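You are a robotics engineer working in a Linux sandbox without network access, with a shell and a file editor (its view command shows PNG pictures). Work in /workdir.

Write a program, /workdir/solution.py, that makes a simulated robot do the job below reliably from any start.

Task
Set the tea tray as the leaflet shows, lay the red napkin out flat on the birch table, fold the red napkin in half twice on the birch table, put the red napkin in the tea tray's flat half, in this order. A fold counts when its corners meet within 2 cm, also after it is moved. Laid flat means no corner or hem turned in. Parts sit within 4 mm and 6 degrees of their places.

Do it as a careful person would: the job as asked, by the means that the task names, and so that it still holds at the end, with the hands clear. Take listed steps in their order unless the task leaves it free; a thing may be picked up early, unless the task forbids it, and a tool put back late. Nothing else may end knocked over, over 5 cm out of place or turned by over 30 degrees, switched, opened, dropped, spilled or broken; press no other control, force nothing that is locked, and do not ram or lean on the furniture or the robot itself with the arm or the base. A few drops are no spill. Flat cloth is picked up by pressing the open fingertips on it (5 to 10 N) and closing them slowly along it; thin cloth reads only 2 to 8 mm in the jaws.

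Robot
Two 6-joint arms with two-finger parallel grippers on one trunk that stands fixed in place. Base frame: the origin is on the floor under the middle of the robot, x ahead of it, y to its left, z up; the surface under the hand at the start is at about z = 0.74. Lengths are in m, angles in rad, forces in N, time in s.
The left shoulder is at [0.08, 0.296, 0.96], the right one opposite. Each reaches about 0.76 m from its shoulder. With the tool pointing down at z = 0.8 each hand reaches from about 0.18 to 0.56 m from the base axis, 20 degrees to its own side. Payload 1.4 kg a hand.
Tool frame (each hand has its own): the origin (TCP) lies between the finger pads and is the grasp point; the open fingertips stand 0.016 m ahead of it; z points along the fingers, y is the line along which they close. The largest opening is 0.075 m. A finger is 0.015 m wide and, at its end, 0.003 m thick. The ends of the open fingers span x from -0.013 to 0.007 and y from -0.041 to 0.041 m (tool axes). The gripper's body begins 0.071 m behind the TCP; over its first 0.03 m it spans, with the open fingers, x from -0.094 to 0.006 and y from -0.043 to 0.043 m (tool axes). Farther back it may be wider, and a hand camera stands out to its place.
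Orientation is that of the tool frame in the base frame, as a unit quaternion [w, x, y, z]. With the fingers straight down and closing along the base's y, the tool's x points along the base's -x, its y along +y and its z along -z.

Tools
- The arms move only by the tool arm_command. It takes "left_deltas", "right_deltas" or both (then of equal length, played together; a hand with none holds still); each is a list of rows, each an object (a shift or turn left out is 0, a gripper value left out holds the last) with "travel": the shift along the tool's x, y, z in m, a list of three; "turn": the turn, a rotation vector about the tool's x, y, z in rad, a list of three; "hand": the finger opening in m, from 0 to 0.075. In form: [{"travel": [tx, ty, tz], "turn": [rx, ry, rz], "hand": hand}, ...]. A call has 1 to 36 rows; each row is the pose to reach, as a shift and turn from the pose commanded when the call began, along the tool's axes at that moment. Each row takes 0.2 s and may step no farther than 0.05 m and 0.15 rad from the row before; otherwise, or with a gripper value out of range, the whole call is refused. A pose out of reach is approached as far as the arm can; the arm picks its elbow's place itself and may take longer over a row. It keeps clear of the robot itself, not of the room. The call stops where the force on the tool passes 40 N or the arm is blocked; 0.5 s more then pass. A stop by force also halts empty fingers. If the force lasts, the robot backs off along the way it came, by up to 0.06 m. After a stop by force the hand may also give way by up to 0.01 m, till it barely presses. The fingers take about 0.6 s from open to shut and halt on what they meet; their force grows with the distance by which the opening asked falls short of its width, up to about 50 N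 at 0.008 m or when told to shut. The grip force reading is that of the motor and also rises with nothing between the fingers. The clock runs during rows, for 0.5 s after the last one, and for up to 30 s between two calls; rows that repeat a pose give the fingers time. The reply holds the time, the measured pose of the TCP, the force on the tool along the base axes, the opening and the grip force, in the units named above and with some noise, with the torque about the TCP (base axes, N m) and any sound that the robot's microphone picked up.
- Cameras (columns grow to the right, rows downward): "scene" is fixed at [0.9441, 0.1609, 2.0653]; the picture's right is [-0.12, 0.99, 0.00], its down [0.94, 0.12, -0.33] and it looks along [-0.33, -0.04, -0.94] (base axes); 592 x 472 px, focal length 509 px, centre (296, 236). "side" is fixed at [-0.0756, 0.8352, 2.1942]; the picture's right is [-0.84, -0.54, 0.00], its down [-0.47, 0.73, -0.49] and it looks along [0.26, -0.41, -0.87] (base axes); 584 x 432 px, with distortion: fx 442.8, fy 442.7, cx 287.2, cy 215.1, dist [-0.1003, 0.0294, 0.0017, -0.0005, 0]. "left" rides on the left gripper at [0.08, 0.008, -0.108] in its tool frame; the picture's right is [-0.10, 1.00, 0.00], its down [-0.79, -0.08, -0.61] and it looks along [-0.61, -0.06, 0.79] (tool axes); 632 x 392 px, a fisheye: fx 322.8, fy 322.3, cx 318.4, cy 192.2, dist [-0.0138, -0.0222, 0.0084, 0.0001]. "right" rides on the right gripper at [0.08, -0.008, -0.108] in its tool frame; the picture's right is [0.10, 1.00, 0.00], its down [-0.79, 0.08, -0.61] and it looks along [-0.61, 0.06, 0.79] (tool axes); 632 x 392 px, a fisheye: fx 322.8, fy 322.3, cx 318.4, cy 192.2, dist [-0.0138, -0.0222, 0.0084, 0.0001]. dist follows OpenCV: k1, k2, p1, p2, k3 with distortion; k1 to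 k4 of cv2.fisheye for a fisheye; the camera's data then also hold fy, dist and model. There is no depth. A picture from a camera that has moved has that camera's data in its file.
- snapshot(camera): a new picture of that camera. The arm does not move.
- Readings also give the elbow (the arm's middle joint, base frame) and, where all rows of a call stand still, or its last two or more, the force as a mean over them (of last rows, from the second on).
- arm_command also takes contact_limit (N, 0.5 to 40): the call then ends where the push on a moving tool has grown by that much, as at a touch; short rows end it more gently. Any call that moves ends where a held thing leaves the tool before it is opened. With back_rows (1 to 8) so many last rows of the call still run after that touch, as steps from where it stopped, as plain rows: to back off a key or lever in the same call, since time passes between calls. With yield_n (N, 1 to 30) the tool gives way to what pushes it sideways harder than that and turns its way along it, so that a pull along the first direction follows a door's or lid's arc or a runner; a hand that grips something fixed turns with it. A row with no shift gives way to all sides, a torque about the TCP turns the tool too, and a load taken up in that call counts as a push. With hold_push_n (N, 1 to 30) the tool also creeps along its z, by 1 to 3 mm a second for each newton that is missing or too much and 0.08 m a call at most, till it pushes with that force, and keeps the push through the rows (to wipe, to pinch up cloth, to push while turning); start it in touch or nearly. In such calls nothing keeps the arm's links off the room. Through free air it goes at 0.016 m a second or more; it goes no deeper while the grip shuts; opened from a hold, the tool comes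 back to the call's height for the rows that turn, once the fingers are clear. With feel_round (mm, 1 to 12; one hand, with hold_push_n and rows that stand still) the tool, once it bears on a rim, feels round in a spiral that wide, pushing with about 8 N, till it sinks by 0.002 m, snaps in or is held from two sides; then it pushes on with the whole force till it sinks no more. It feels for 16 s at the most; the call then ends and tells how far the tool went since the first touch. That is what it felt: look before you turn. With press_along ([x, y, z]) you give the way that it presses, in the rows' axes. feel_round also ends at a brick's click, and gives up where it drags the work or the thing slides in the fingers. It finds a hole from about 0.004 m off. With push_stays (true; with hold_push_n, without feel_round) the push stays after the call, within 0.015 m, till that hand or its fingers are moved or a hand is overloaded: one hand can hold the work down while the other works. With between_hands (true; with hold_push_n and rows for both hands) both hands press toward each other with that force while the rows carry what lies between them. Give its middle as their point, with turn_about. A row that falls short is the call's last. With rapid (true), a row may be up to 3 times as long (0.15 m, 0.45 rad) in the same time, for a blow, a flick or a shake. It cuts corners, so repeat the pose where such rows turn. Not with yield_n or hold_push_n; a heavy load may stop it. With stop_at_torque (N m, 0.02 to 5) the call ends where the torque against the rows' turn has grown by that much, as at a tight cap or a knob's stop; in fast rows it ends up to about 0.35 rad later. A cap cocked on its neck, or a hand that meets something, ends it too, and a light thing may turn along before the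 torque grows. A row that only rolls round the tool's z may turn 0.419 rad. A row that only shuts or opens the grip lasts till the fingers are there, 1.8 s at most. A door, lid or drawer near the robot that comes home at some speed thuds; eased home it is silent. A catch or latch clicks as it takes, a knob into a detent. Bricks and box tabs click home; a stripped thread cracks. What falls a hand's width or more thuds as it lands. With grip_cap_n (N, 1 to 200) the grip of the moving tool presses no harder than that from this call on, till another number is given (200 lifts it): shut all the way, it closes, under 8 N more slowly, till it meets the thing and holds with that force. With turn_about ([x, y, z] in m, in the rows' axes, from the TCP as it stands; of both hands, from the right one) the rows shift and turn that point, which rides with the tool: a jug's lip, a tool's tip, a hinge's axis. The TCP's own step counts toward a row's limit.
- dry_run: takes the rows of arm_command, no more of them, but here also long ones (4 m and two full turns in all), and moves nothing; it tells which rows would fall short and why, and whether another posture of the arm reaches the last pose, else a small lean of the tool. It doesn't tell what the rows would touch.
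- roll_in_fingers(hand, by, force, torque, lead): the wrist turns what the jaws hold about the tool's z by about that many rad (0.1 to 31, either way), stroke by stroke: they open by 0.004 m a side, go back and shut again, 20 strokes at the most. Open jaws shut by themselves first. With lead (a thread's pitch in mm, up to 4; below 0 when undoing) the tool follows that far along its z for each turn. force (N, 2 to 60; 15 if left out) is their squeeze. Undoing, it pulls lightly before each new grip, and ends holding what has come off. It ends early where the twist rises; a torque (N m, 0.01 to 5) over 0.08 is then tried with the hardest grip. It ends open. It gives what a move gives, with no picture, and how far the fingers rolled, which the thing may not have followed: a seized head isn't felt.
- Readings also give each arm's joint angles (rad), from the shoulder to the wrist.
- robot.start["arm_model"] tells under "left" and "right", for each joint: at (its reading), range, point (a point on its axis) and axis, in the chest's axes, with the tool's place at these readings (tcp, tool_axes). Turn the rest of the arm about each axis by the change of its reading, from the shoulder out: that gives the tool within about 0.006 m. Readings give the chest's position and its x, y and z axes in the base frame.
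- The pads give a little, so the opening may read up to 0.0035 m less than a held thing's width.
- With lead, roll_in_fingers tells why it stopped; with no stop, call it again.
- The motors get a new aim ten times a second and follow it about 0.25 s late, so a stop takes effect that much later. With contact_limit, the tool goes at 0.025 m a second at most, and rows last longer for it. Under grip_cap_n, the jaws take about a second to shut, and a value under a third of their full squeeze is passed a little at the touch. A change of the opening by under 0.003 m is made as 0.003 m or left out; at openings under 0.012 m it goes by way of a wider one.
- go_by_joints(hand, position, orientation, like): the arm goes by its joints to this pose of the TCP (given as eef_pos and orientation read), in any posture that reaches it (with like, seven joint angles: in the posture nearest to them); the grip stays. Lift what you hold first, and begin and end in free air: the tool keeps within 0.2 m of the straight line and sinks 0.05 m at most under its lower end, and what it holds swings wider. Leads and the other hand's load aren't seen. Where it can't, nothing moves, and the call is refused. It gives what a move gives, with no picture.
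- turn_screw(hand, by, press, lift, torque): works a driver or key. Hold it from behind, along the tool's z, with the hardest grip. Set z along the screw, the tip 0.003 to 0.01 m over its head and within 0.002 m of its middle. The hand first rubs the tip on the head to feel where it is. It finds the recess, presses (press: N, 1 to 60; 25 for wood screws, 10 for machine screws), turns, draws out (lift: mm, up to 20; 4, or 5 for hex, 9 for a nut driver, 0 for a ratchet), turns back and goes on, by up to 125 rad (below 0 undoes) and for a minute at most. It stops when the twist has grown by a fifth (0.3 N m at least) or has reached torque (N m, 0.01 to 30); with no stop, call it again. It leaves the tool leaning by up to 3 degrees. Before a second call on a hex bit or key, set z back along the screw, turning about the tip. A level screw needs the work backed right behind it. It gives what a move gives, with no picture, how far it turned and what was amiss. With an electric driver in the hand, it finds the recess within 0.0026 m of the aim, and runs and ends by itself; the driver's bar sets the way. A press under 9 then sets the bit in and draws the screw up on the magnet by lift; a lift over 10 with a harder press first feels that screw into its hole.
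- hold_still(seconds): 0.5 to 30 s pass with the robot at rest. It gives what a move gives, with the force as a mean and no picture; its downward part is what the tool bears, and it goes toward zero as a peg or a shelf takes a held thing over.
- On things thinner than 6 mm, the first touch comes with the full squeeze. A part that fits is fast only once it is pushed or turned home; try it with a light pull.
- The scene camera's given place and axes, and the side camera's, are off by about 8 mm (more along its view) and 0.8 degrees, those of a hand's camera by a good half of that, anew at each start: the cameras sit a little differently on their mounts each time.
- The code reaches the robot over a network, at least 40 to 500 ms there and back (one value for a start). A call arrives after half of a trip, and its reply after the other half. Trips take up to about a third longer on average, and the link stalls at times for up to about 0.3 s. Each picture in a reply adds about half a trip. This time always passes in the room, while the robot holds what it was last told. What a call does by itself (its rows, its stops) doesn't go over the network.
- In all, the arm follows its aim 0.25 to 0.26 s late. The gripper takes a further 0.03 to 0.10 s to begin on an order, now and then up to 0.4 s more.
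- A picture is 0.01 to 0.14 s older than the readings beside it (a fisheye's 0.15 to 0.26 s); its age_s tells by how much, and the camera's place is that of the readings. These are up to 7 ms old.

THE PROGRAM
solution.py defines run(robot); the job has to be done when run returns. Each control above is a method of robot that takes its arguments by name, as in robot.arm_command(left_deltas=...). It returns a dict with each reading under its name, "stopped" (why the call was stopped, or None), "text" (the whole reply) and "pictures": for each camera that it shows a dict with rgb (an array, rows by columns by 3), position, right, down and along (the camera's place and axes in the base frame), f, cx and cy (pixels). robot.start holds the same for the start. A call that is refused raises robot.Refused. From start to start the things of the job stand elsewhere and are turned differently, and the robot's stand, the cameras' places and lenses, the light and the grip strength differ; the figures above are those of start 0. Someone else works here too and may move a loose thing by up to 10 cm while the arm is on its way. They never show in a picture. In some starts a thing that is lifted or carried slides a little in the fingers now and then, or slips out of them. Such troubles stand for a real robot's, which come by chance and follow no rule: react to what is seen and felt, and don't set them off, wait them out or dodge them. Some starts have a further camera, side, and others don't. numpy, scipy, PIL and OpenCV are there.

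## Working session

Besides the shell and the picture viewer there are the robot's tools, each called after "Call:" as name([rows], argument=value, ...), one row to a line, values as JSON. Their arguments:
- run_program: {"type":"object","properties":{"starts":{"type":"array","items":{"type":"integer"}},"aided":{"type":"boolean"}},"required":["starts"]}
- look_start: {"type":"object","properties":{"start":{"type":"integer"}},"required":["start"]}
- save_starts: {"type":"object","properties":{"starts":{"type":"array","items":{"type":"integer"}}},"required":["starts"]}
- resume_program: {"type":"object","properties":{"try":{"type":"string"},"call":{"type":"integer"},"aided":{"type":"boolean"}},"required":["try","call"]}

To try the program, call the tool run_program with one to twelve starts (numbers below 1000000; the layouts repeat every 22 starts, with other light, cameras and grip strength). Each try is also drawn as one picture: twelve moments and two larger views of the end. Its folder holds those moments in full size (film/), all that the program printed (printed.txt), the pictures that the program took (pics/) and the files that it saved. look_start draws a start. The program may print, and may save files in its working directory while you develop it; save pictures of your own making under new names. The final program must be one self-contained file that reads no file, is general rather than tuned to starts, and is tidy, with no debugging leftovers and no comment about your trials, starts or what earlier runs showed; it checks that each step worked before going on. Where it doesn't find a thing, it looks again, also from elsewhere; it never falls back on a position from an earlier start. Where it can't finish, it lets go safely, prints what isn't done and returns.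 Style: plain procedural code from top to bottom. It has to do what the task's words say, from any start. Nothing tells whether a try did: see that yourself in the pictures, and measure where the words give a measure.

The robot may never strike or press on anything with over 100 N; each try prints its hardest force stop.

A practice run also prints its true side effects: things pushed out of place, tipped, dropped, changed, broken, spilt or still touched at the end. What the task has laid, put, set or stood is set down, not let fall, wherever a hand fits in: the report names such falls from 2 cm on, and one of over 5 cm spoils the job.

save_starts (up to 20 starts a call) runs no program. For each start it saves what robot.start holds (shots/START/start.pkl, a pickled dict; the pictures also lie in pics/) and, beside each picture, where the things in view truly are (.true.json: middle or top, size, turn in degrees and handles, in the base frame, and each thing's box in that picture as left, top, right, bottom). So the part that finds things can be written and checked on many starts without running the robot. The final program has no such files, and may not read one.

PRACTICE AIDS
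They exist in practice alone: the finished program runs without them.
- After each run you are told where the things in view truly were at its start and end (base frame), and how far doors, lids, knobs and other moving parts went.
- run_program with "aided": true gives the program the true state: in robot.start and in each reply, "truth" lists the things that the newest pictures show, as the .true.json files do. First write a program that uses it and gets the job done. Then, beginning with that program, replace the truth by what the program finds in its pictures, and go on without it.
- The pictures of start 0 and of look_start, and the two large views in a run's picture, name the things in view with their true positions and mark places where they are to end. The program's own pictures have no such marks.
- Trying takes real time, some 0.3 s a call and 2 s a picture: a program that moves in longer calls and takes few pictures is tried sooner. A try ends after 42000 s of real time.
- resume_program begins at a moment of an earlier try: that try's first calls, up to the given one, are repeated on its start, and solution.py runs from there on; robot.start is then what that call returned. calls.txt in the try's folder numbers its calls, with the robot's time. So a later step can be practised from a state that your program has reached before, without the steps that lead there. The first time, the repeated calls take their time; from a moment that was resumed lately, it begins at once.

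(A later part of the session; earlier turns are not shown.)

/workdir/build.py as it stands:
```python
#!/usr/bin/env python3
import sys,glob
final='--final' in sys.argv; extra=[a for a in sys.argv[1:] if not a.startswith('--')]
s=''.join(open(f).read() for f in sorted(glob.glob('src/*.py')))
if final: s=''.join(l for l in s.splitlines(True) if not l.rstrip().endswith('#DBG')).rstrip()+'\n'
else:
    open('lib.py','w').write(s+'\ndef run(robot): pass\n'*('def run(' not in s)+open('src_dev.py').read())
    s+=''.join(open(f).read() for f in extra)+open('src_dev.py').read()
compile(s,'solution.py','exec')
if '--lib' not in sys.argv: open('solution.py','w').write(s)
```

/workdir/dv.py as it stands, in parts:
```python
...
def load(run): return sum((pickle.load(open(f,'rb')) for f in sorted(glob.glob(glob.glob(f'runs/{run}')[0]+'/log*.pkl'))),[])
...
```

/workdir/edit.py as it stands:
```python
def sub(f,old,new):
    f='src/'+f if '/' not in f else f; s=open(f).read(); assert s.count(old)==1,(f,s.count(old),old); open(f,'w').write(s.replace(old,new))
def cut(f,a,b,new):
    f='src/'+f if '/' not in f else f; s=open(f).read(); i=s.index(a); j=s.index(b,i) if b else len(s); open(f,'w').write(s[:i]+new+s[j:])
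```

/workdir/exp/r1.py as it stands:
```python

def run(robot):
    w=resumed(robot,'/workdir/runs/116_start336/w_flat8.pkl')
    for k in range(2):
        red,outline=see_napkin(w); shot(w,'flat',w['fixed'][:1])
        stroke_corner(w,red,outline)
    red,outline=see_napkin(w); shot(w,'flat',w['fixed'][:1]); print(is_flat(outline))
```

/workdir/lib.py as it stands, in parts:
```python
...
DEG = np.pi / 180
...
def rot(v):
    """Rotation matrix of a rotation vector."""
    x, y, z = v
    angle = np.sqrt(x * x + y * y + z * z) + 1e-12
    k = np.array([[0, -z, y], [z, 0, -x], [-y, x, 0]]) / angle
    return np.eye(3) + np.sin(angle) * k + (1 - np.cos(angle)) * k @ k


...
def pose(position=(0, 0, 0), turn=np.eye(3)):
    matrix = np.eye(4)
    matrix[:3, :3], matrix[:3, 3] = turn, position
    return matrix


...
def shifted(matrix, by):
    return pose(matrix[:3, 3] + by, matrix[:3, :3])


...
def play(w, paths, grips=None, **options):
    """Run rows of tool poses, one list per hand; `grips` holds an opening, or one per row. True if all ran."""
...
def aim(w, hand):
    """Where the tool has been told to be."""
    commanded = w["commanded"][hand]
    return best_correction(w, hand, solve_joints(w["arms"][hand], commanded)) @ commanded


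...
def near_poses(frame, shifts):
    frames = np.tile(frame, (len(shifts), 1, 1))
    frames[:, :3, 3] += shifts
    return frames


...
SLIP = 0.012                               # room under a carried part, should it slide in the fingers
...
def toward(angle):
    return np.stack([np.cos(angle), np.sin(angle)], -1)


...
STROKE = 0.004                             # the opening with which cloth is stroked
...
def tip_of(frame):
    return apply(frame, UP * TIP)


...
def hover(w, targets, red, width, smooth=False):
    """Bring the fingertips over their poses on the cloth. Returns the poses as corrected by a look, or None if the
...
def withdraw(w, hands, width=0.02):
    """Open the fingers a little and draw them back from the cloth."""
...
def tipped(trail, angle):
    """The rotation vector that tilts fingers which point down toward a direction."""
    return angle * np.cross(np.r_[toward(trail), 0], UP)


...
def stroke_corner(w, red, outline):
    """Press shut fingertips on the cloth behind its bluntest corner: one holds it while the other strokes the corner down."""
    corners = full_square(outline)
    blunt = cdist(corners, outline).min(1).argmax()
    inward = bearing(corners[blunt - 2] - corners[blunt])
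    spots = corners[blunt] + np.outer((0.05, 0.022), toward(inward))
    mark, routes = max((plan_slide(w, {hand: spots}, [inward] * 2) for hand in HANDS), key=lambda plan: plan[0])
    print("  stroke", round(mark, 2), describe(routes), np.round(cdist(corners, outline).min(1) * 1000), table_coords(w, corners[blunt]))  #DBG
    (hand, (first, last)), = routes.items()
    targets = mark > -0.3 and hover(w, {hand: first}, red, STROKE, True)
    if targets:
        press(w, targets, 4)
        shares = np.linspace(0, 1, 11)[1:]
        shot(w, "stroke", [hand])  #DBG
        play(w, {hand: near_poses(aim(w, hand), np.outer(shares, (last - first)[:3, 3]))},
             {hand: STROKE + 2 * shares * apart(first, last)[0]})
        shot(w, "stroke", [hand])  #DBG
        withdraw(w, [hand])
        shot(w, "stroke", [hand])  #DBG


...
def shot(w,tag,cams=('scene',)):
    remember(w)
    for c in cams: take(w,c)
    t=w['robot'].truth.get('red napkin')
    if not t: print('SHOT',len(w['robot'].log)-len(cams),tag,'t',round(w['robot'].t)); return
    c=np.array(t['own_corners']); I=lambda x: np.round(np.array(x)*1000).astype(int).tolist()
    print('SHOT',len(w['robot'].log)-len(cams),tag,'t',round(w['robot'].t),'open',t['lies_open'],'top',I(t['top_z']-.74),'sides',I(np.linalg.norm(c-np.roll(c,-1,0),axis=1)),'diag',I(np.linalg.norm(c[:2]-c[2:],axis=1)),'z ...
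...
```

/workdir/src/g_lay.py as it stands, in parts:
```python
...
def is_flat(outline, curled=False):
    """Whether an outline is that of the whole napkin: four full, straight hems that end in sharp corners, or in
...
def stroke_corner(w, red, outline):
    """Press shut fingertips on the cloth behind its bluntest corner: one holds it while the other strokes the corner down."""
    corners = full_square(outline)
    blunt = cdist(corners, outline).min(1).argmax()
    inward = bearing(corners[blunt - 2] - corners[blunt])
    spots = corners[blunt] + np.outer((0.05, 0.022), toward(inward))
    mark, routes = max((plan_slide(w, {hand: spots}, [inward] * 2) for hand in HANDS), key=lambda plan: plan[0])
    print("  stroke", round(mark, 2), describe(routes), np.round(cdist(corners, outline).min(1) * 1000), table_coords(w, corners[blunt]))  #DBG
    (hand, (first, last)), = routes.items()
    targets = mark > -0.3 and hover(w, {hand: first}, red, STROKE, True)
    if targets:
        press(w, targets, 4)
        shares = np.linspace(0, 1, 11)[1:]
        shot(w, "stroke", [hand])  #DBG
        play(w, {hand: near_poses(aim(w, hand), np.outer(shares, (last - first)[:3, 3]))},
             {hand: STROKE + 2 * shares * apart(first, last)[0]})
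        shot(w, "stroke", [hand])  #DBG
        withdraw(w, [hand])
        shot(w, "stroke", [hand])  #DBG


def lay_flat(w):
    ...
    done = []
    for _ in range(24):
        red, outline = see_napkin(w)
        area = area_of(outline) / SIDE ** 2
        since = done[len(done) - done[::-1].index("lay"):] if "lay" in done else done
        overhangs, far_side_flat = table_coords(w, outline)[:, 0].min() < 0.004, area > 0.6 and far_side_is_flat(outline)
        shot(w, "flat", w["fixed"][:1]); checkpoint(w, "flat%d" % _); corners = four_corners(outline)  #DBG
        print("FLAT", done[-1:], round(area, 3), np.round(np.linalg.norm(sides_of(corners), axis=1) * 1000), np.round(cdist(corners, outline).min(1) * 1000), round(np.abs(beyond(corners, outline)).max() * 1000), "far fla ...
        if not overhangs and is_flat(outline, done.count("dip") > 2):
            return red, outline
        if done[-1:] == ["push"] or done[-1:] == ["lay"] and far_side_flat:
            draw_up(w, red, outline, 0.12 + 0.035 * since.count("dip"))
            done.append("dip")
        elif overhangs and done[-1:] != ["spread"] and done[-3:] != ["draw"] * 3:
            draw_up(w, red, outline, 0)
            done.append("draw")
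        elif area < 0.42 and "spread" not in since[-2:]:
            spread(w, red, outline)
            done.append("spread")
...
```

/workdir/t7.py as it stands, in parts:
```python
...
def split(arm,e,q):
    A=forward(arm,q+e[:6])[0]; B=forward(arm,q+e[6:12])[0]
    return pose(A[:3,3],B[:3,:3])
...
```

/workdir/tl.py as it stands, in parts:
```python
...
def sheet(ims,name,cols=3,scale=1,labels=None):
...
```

Call:
resume_program(try="116_start336", call=484, aided=true)

```text
start 336: the program ran to its end; ended at 939 s after 53 calls; force stops 0; side effects: none; picture: runs/121_start336/film.png
truly, at the start (base frame, m): wooden tea tray middle [0.61, 0.33, 0.751], turned -90.0 degrees; tea cup middle [0.418, 0.569, 0.784], turned 83.0 degrees; mint tea tin middle [0.469, 0.303, 0.775], turned 174.0 degrees; sugar pot middle [0.415, 0.204, 0.77], turned -90.0 degrees; tea infuser middle [0.383, 0.462, 0.775], turned -169.0 degrees; cup lid middle [0.362, 0.288, 0.76], turned -29.0 degrees; sugar pot lid middle [0.367, 0.085, 0.754], turned -91.0 degrees; red napkin middle [0.483, -0.253, 0.759], its own corners [[0.546, -0.15, 0.754], [0.513, -0.265, 0.741], [0.499, -0.401, 0.766], [0.389, -0.182, 0.741]], 32% lying open; birch table top [0.73, 0.17, 0.74], turned -90.0 degrees; tea tray's flat half top [0.61, 0.254, 0.745], turned -90.0 degrees; drying board middle [0.415, 0.34, 0.744], turned -90.0 degrees
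truly, at the end (base frame, m): wooden tea tray middle [0.61, 0.33, 0.751], turned -90.0 degrees; tea cup middle [0.557, 0.434, 0.781], turned 60.0 degrees; mint tea tin middle [0.664, 0.471, 0.775], turned -170.0 degrees; sugar pot middle [0.663, 0.392, 0.767], turned -70.0 degrees; tea infuser middle [0.557, 0.433, 0.8], turned 179.0 degrees; cup lid middle [0.557, 0.433, 0.835], turned 20.0 degrees; sugar pot lid middle [0.662, 0.392, 0.791], turned 41.0 degrees; red napkin middle [0.494, -0.071, 0.741], its own corners [[0.64, 0.097, 0.741], [0.658, -0.212, 0.747], [0.346, -0.239, 0.741], [0.337, 0.065, 0.752]], 100% lying open; birch table top [0.73, 0.17, 0.74], turned -90.0 degrees; tea tray's flat half top [0.61, 0.254, 0.745], turned -90.0 degrees; moisture meter middle [0.35, -0.617, 0.91], turned 90.0 degrees; copper watering jug middle [0.138, -0.681, 0.962], turned -70.0 degrees; drying board middle [0.415, 0.34, 0.744], turned -90.0 degrees; soaking bowl middle [-0.07, -0.63, 0.928], turned 90.0 degrees; seed jar lid middle [0.01, -0.8, 0.984], turned 90.0 degrees; seed jar middle [0.01, -0.8, 0.944], turned 90.0 degrees
```

```bash
cd /workdir; cut -c1-170 runs/121_start336/dbg.txt; cat tl.py | head -30; cat t110.py
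```

```text
SHOT 5 flat t 866 open 1.0 top 12 sides [311, 310, 296, 303] diag [445, 417] z [1, 7, 1, 12] w [746, 750]
  stroke 0.62 {'l': [(48, 0), (48, 0)]} [ 6. 13.  4.  6.] [ 0.0397 -0.1268]
  fresh red 0.0
  look 10 [  0.     0.     0.81 129.  ] [-0.2 -3.1 -1.  -1.6  0.7  2.7  0.   0.   0.   0.   0. ]
  cloth shift left [-2. -4.] 1.0
  above {'l': array([-0.1,  0.1, 10.8])}
  press {'l': (array([-1.5,  1.3,  0.6]), 4.9, 0.6)}
  press {'l': (array([-1.4,  1.5,  0.2]), 6.1, 0.6)}
  press {'l': (array([-1.7,  0.8,  0.1]), 8.3, 0.1)}
SHOT 19 stroke t 888 open 1.0 top 11 sides [310, 310, 297, 303] diag [445, 417] z [1, 7, 1, 11] w [33, 750]
SHOT 21 stroke t 891 open 1.0 top 11 sides [310, 313, 304, 304] diag [446, 423] z [1, 7, 1, 11] w [592, 750]
SHOT 26 stroke t 897 open 1.0 top 12 sides [309, 312, 305, 305] diag [447, 423] z [1, 7, 1, 12] w [594, 750]
SHOT 29 flat t 902 open 1.0 top 12 sides [309, 312, 305, 305] diag [447, 423] z [1, 7, 1, 12] w [746, 750]
  stroke 0.62 {'l': [(48, 0), (48, 0)]} [7. 4. 9. 2.] [ 0.0197 -0.1131]
  fresh red 0.0
  look 34 [  0.    0.    0.7 103. ] [ 2.4 -2.3  1.   1.3  0.1 -0.9  0.   0.   0.   0.   0. ]
  cloth shift left [-2. -2.] 1.0
  above {'l': array([-1.8,  1.8, 12.1])}
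  press {'l': (array([-0.5,  1.4, -0.7]), 5.2, 0.3)}
  press {'l': (array([-0.3,  1.5, -0.9]), 7.2, 0.4)}
  press {'l': (array([-0.6,  1.3, -1.2]), 9.1, 0.4)}
SHOT 43 stroke t 924 open 1.0 top 12 sides [309, 312, 305, 305] diag [447, 423] z [1, 7, 1, 12] w [40, 750]
SHOT 45 stroke t 927 open 1.0 top 11 sides [311, 313, 304, 305] diag [447, 425] z [1, 7, 1, 11] w [596, 750]
SHOT 50 stroke t 933 open 1.0 top 12 sides [310, 313, 304, 305] diag [446, 424] z [1, 7, 1, 12] w [598, 750]
SHOT 53 flat t 938 open 1.0 top 12 sides [310, 313, 304, 305] diag [446, 424] z [1, 7, 1, 12] w [748, 750]
True
import pickle,cv2,numpy as np,glob,json
np.set_printoptions(precision=4,suppress=True,linewidth=160)
def load(run):
    return pickle.load(open(glob.glob(f'runs/{run}*/log.pkl')[0],'rb'))
def snaps(run): return [e for e in load(run) if e[0]=='snap']
def sheet(ims,name,cols=3,scale=1,labels=None):
    ims=[np.ascontiguousarray(i[:,:,::-1]) for i in ims]
    h=max(i.shape[0] for i in ims); w=max(i.shape[1] for i in ims)
    out=np.zeros((h*((len(ims)+cols-1)//cols),w*cols,3),np.uint8)
    for k,i in enumerate(ims):
        cv2.putText(i,str(labels[k] if labels else k),(5,20),0,0.6,(0,255,255),2)
        out[k//cols*h:k//cols*h+i.shape[0],k%cols*w:k%cols*w+i.shape[1]]=i
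    cv2.imwrite('v/'+name+'.png',cv2.resize(out,None,fx=scale,fy=scale,interpolation=cv2.INTER_AREA if scale<1 else cv2.INTER_CUBIC))
# t110.py RUN hand tags cols scale: tight crops round the fingertips
from dv import *
import sys
ims=[];L=[]
for r in sys.argv[1].split(','):
  d=glob.glob(f'runs/{r}_*')[0]; log=load(d[5:]); S=[(int(l.split()[1]),l.split()[2]) for l in open(d+'/dbg.txt') if l.startswith('SHOT')]
  for h in sys.argv[2].split(','):
    for c,tag in S:
        if tag in sys.argv[3].split(','):
            im=log[c+(h=='right')][2]['pictures'][h]['rgb']; im=im[70:230,215:425].astype(np.float32); im=np.uint8(np.clip(255*(im/np.percentile(im,99.5))**.8,0,255)); ims.append(cv2.resize(im,None,fx=2,fy=2,interpolation=cv2.INTER_CUBIC)); L.append(f'{r} {h[0]} {tag} {c}')
sheet(ims,'a',int(sys.argv[4]),float(sys.argv[5]),L)
```

```bash
cd /workdir && cat > t114.py <<'E'
# t114.py RUN_startK calls cols scale [crop x0,y0,x1,y1]: pictures of calls
from dv import *
import sys
log=load(sys.argv[1]); ims=[];L=[]
x0,y0,x1,y1=map(int,sys.argv[5].split(',')) if len(sys.argv)>5 else (0,0,999,999)
for c in map(int,sys.argv[2].split(',')):
    im=list(log[c][2]['pictures'].values())[0]['rgb'][y0:y1,x0:x1].astype(np.float32); ims.append(cv2.resize(np.uint8(np.clip(255*(im/np.percentile(im,99.5))**.8,0,255)),None,fx=float(sys.argv[4]),fy=float(sys.argv[4]),interpolation=cv2.INTER_CUBIC)); L.append(c)
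sheet(ims,'a',int(sys.argv[3]),1,L)
E
python3 t114.py 121_start336 19,21,26,43,45,50 3 1.4 170,40,470,260
```

```text
(no output)
```

View /workdir/v/a.png

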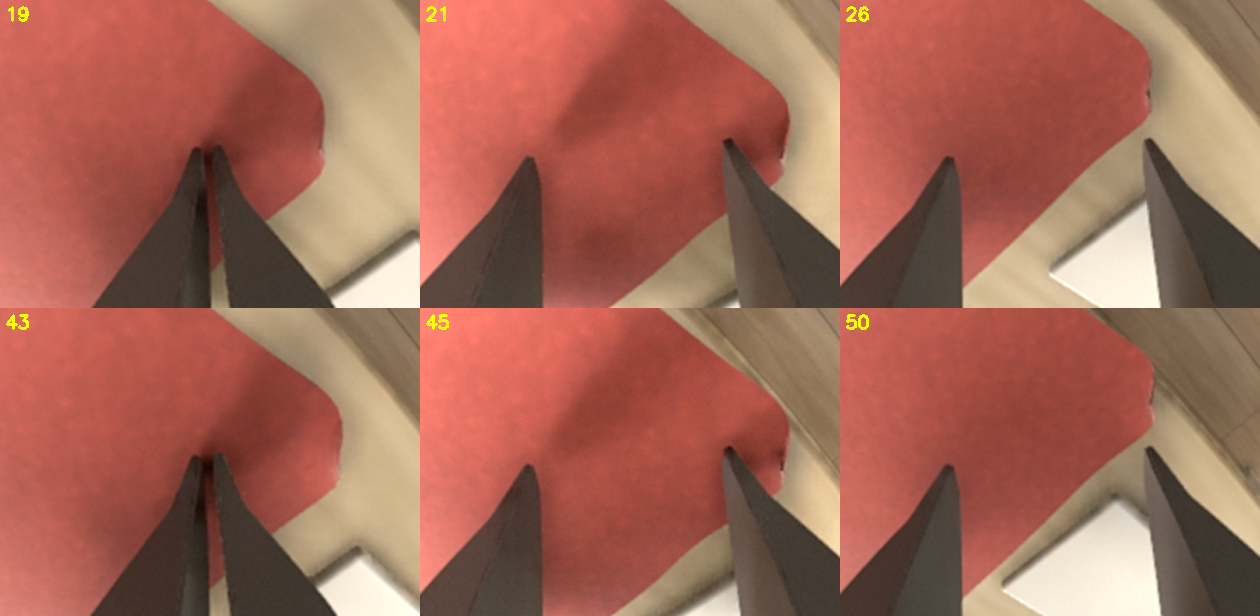

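```bash
cd /workdir && python3 - <<'E'
from edit import *
f='g_lay.py'
cut(f,"""        shares = np.linspace(0, 1, 11)[1:]
        shot(w, "stroke\"""","""        shot(w, "stroke", [hand])  #DBG
        withdraw(w, [hand])""","""        tip, tilt, widths = tip_of(aim(w, hand)), pose(turn=rot(tipped(inward, -3.5 * DEG))), np.linspace(0, 0.056, 11)
        shot(w, "stroke", [hand])  #DBG
        poses = near_poses(shifted(aim(w, hand), -tip), np.outer(-widths / 2, np.r_[toward(inward), 0]))
        play(w, {hand: pose(tip) @ tilt @ poses}, {hand: STROKE + widths})
""")
sub(f,"""    (hand, (first, last)), = routes.items()
    targets = mark > -0.3 and hover(w, {hand: first}, red, STROKE, True)""","""    hand, = routes
    targets = mark > -0.3 and hover(w, {hand: routes[hand][0]}, red, STROKE, True)""")
E
./build.py exp/r1.py; python3 -c "
from lib import *
print(rot(tipped(0,-3.5*DEG))@[-1,0,0])"
```

```text
[-0.9981  0.      0.061 ]
```

Call:
resume_program(try="116_start336", call=484, aided=true)

```text
start 336: the program ran to its end; ended at 943 s after 55 calls; force stops 0; side effects: none; picture: runs/122_start336/film.png
truly, at the start (base frame, m): wooden tea tray middle [0.61, 0.33, 0.751], turned -90.0 degrees; tea cup middle [0.418, 0.569, 0.784], turned 83.0 degrees; mint tea tin middle [0.469, 0.303, 0.775], turned 174.0 degrees; sugar pot middle [0.415, 0.204, 0.77], turned -90.0 degrees; tea infuser middle [0.383, 0.462, 0.775], turned -169.0 degrees; cup lid middle [0.362, 0.288, 0.76], turned -29.0 degrees; sugar pot lid middle [0.367, 0.085, 0.754], turned -91.0 degrees; red napkin middle [0.483, -0.253, 0.759], its own corners [[0.546, -0.15, 0.754], [0.513, -0.265, 0.741], [0.499, -0.401, 0.766], [0.389, -0.182, 0.741]], 32%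 lying open; birch table top [0.73, 0.17, 0.74], turned -90.0 degrees; tea tray's flat half top [0.61, 0.254, 0.745], turned -90.0 degrees; drying board middle [0.415, 0.34, 0.744], turned -90.0 degrees
truly, at the end (base frame, m): wooden tea tray middle [0.61, 0.33, 0.751], turned -90.0 degrees; tea cup middle [0.557, 0.434, 0.781], turned 60.0 degrees; mint tea tin middle [0.664, 0.471, 0.775], turned -170.0 degrees; sugar pot middle [0.663, 0.392, 0.767], turned -70.0 degrees; tea infuser middle [0.557, 0.433, 0.8], turned 179.0 degrees; cup lid middle [0.557, 0.433, 0.835], turned 20.0 degrees; sugar pot lid middle [0.662, 0.392, 0.791], turned 41.0 degrees; red napkin middle [0.533, -0.102, 0.741], its own corners [[0.679, 0.066, 0.741], [0.692, -0.245, 0.746], [0.383, -0.266, 0.741], [0.379, 0.033, 0.751]], 99% lying open; birch table top [0.73, 0.17, 0.74], turned -90.0 degrees; tea tray's flat half top [0.61, 0.254, 0.745], turned -90.0 degrees; moisture meter middle [0.35, -0.617, 0.91], turned 90.0 degrees; copper watering jug middle [0.138, -0.681, 0.962], turned -70.0 degrees; drying board middle [0.415, 0.34, 0.744], turned -90.0 degrees; soaking bowl middle [-0.07, -0.63, 0.928], turned 90.0 degrees; seed jar lid middle [0.01, -0.8, 0.984], turned 90.0 degrees; seed jar middle [0.01, -0.8, 0.944], turned 90.0 degrees
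```

```bash
cd /workdir; grep "SHOT\|stroke\|!!" runs/122_start336/dbg.txt | cut -c1-170; python3 t114.py 122_start336 $(grep "SHOT.*stroke" runs/122_start336/dbg.txt | awk '{print $2}' | paste -sd,) 3 1.4 170,40,470,260
```

```text
SHOT 5 flat t 866 open 1.0 top 12 sides [311, 310, 296, 303] diag [445, 417] z [1, 7, 1, 12] w [746, 750]
  stroke 0.62 {'l': [(48, 0), (48, 0)]} [ 6. 13.  4.  6.] [ 0.0396 -0.1267]
SHOT 20 stroke t 889 open 1.0 top 11 sides [311, 310, 296, 303] diag [445, 417] z [1, 7, 1, 11] w [42, 750]
SHOT 22 stroke t 893 open 0.97 top 11 sides [311, 310, 294, 297] diag [445, 411] z [1, 6, 1, 11] w [601, 750]
SHOT 27 stroke t 899 open 0.99 top 11 sides [311, 310, 300, 303] diag [445, 420] z [1, 6, 1, 11] w [601, 750]
SHOT 30 flat t 904 open 0.99 top 11 sides [311, 310, 300, 303] diag [445, 420] z [1, 6, 1, 11] w [750, 750]
  stroke 0.62 {'l': [(48, 0), (48, 0)]} [ 8. 12.  5.  6.] [ 0.0416 -0.1276]
SHOT 45 stroke t 928 open 0.99 top 11 sides [311, 310, 298, 303] diag [445, 419] z [1, 6, 1, 11] w [35, 750]
SHOT 47 stroke t 931 open 0.96 top 14 sides [311, 310, 289, 292] diag [445, 404] z [1, 6, 1, 11] w [605, 750]
SHOT 52 stroke t 937 open 0.99 top 11 sides [311, 310, 299, 302] diag [445, 419] z [1, 6, 1, 11] w [603, 750]
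SHOT 55 flat t 942 open 0.99 top 11 sides [311, 310, 299, 302] diag [445, 419] z [1, 6, 1, 11] w [750, 750]
```

View /workdir/v/a.png

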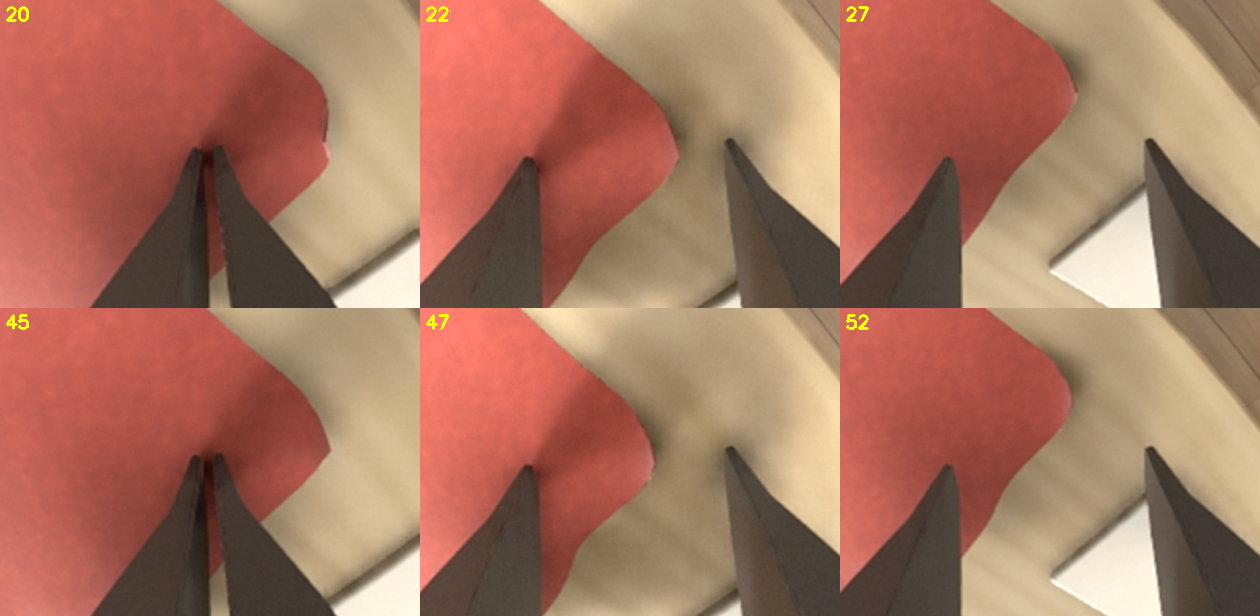

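```bash
cd /workdir && python3 - <<'E'
from edit import *
f='g_lay.py'
sub(f,"np.outer(-widths / 2, np.r_[toward(inward), 0]))","np.outer(-0.008 - 0.55 * widths, np.r_[toward(inward), 0]))")
sub(f,"spots = corners[blunt] + np.outer((0.05, 0.022), toward(inward))","spots = corners[blunt] + np.outer((0.05, 0.01), toward(inward))")
sub(f,"""        if not overhangs and is_flat(outline, done.count("dip") > 2):
            return red, outline
        if done""","""        if not overhangs and is_flat(outline, done.count("dip") > 1 and since.count("stroke") > 1):
            return red, outline
        if not overhangs and is_flat(outline, True) and since.count("stroke") < 2:
            stroke_corner(w, red, outline)
            done.append("stroke")
        elif done""")
E
./build.py; cp -r src src_bak19
```

```text
(no output)
```

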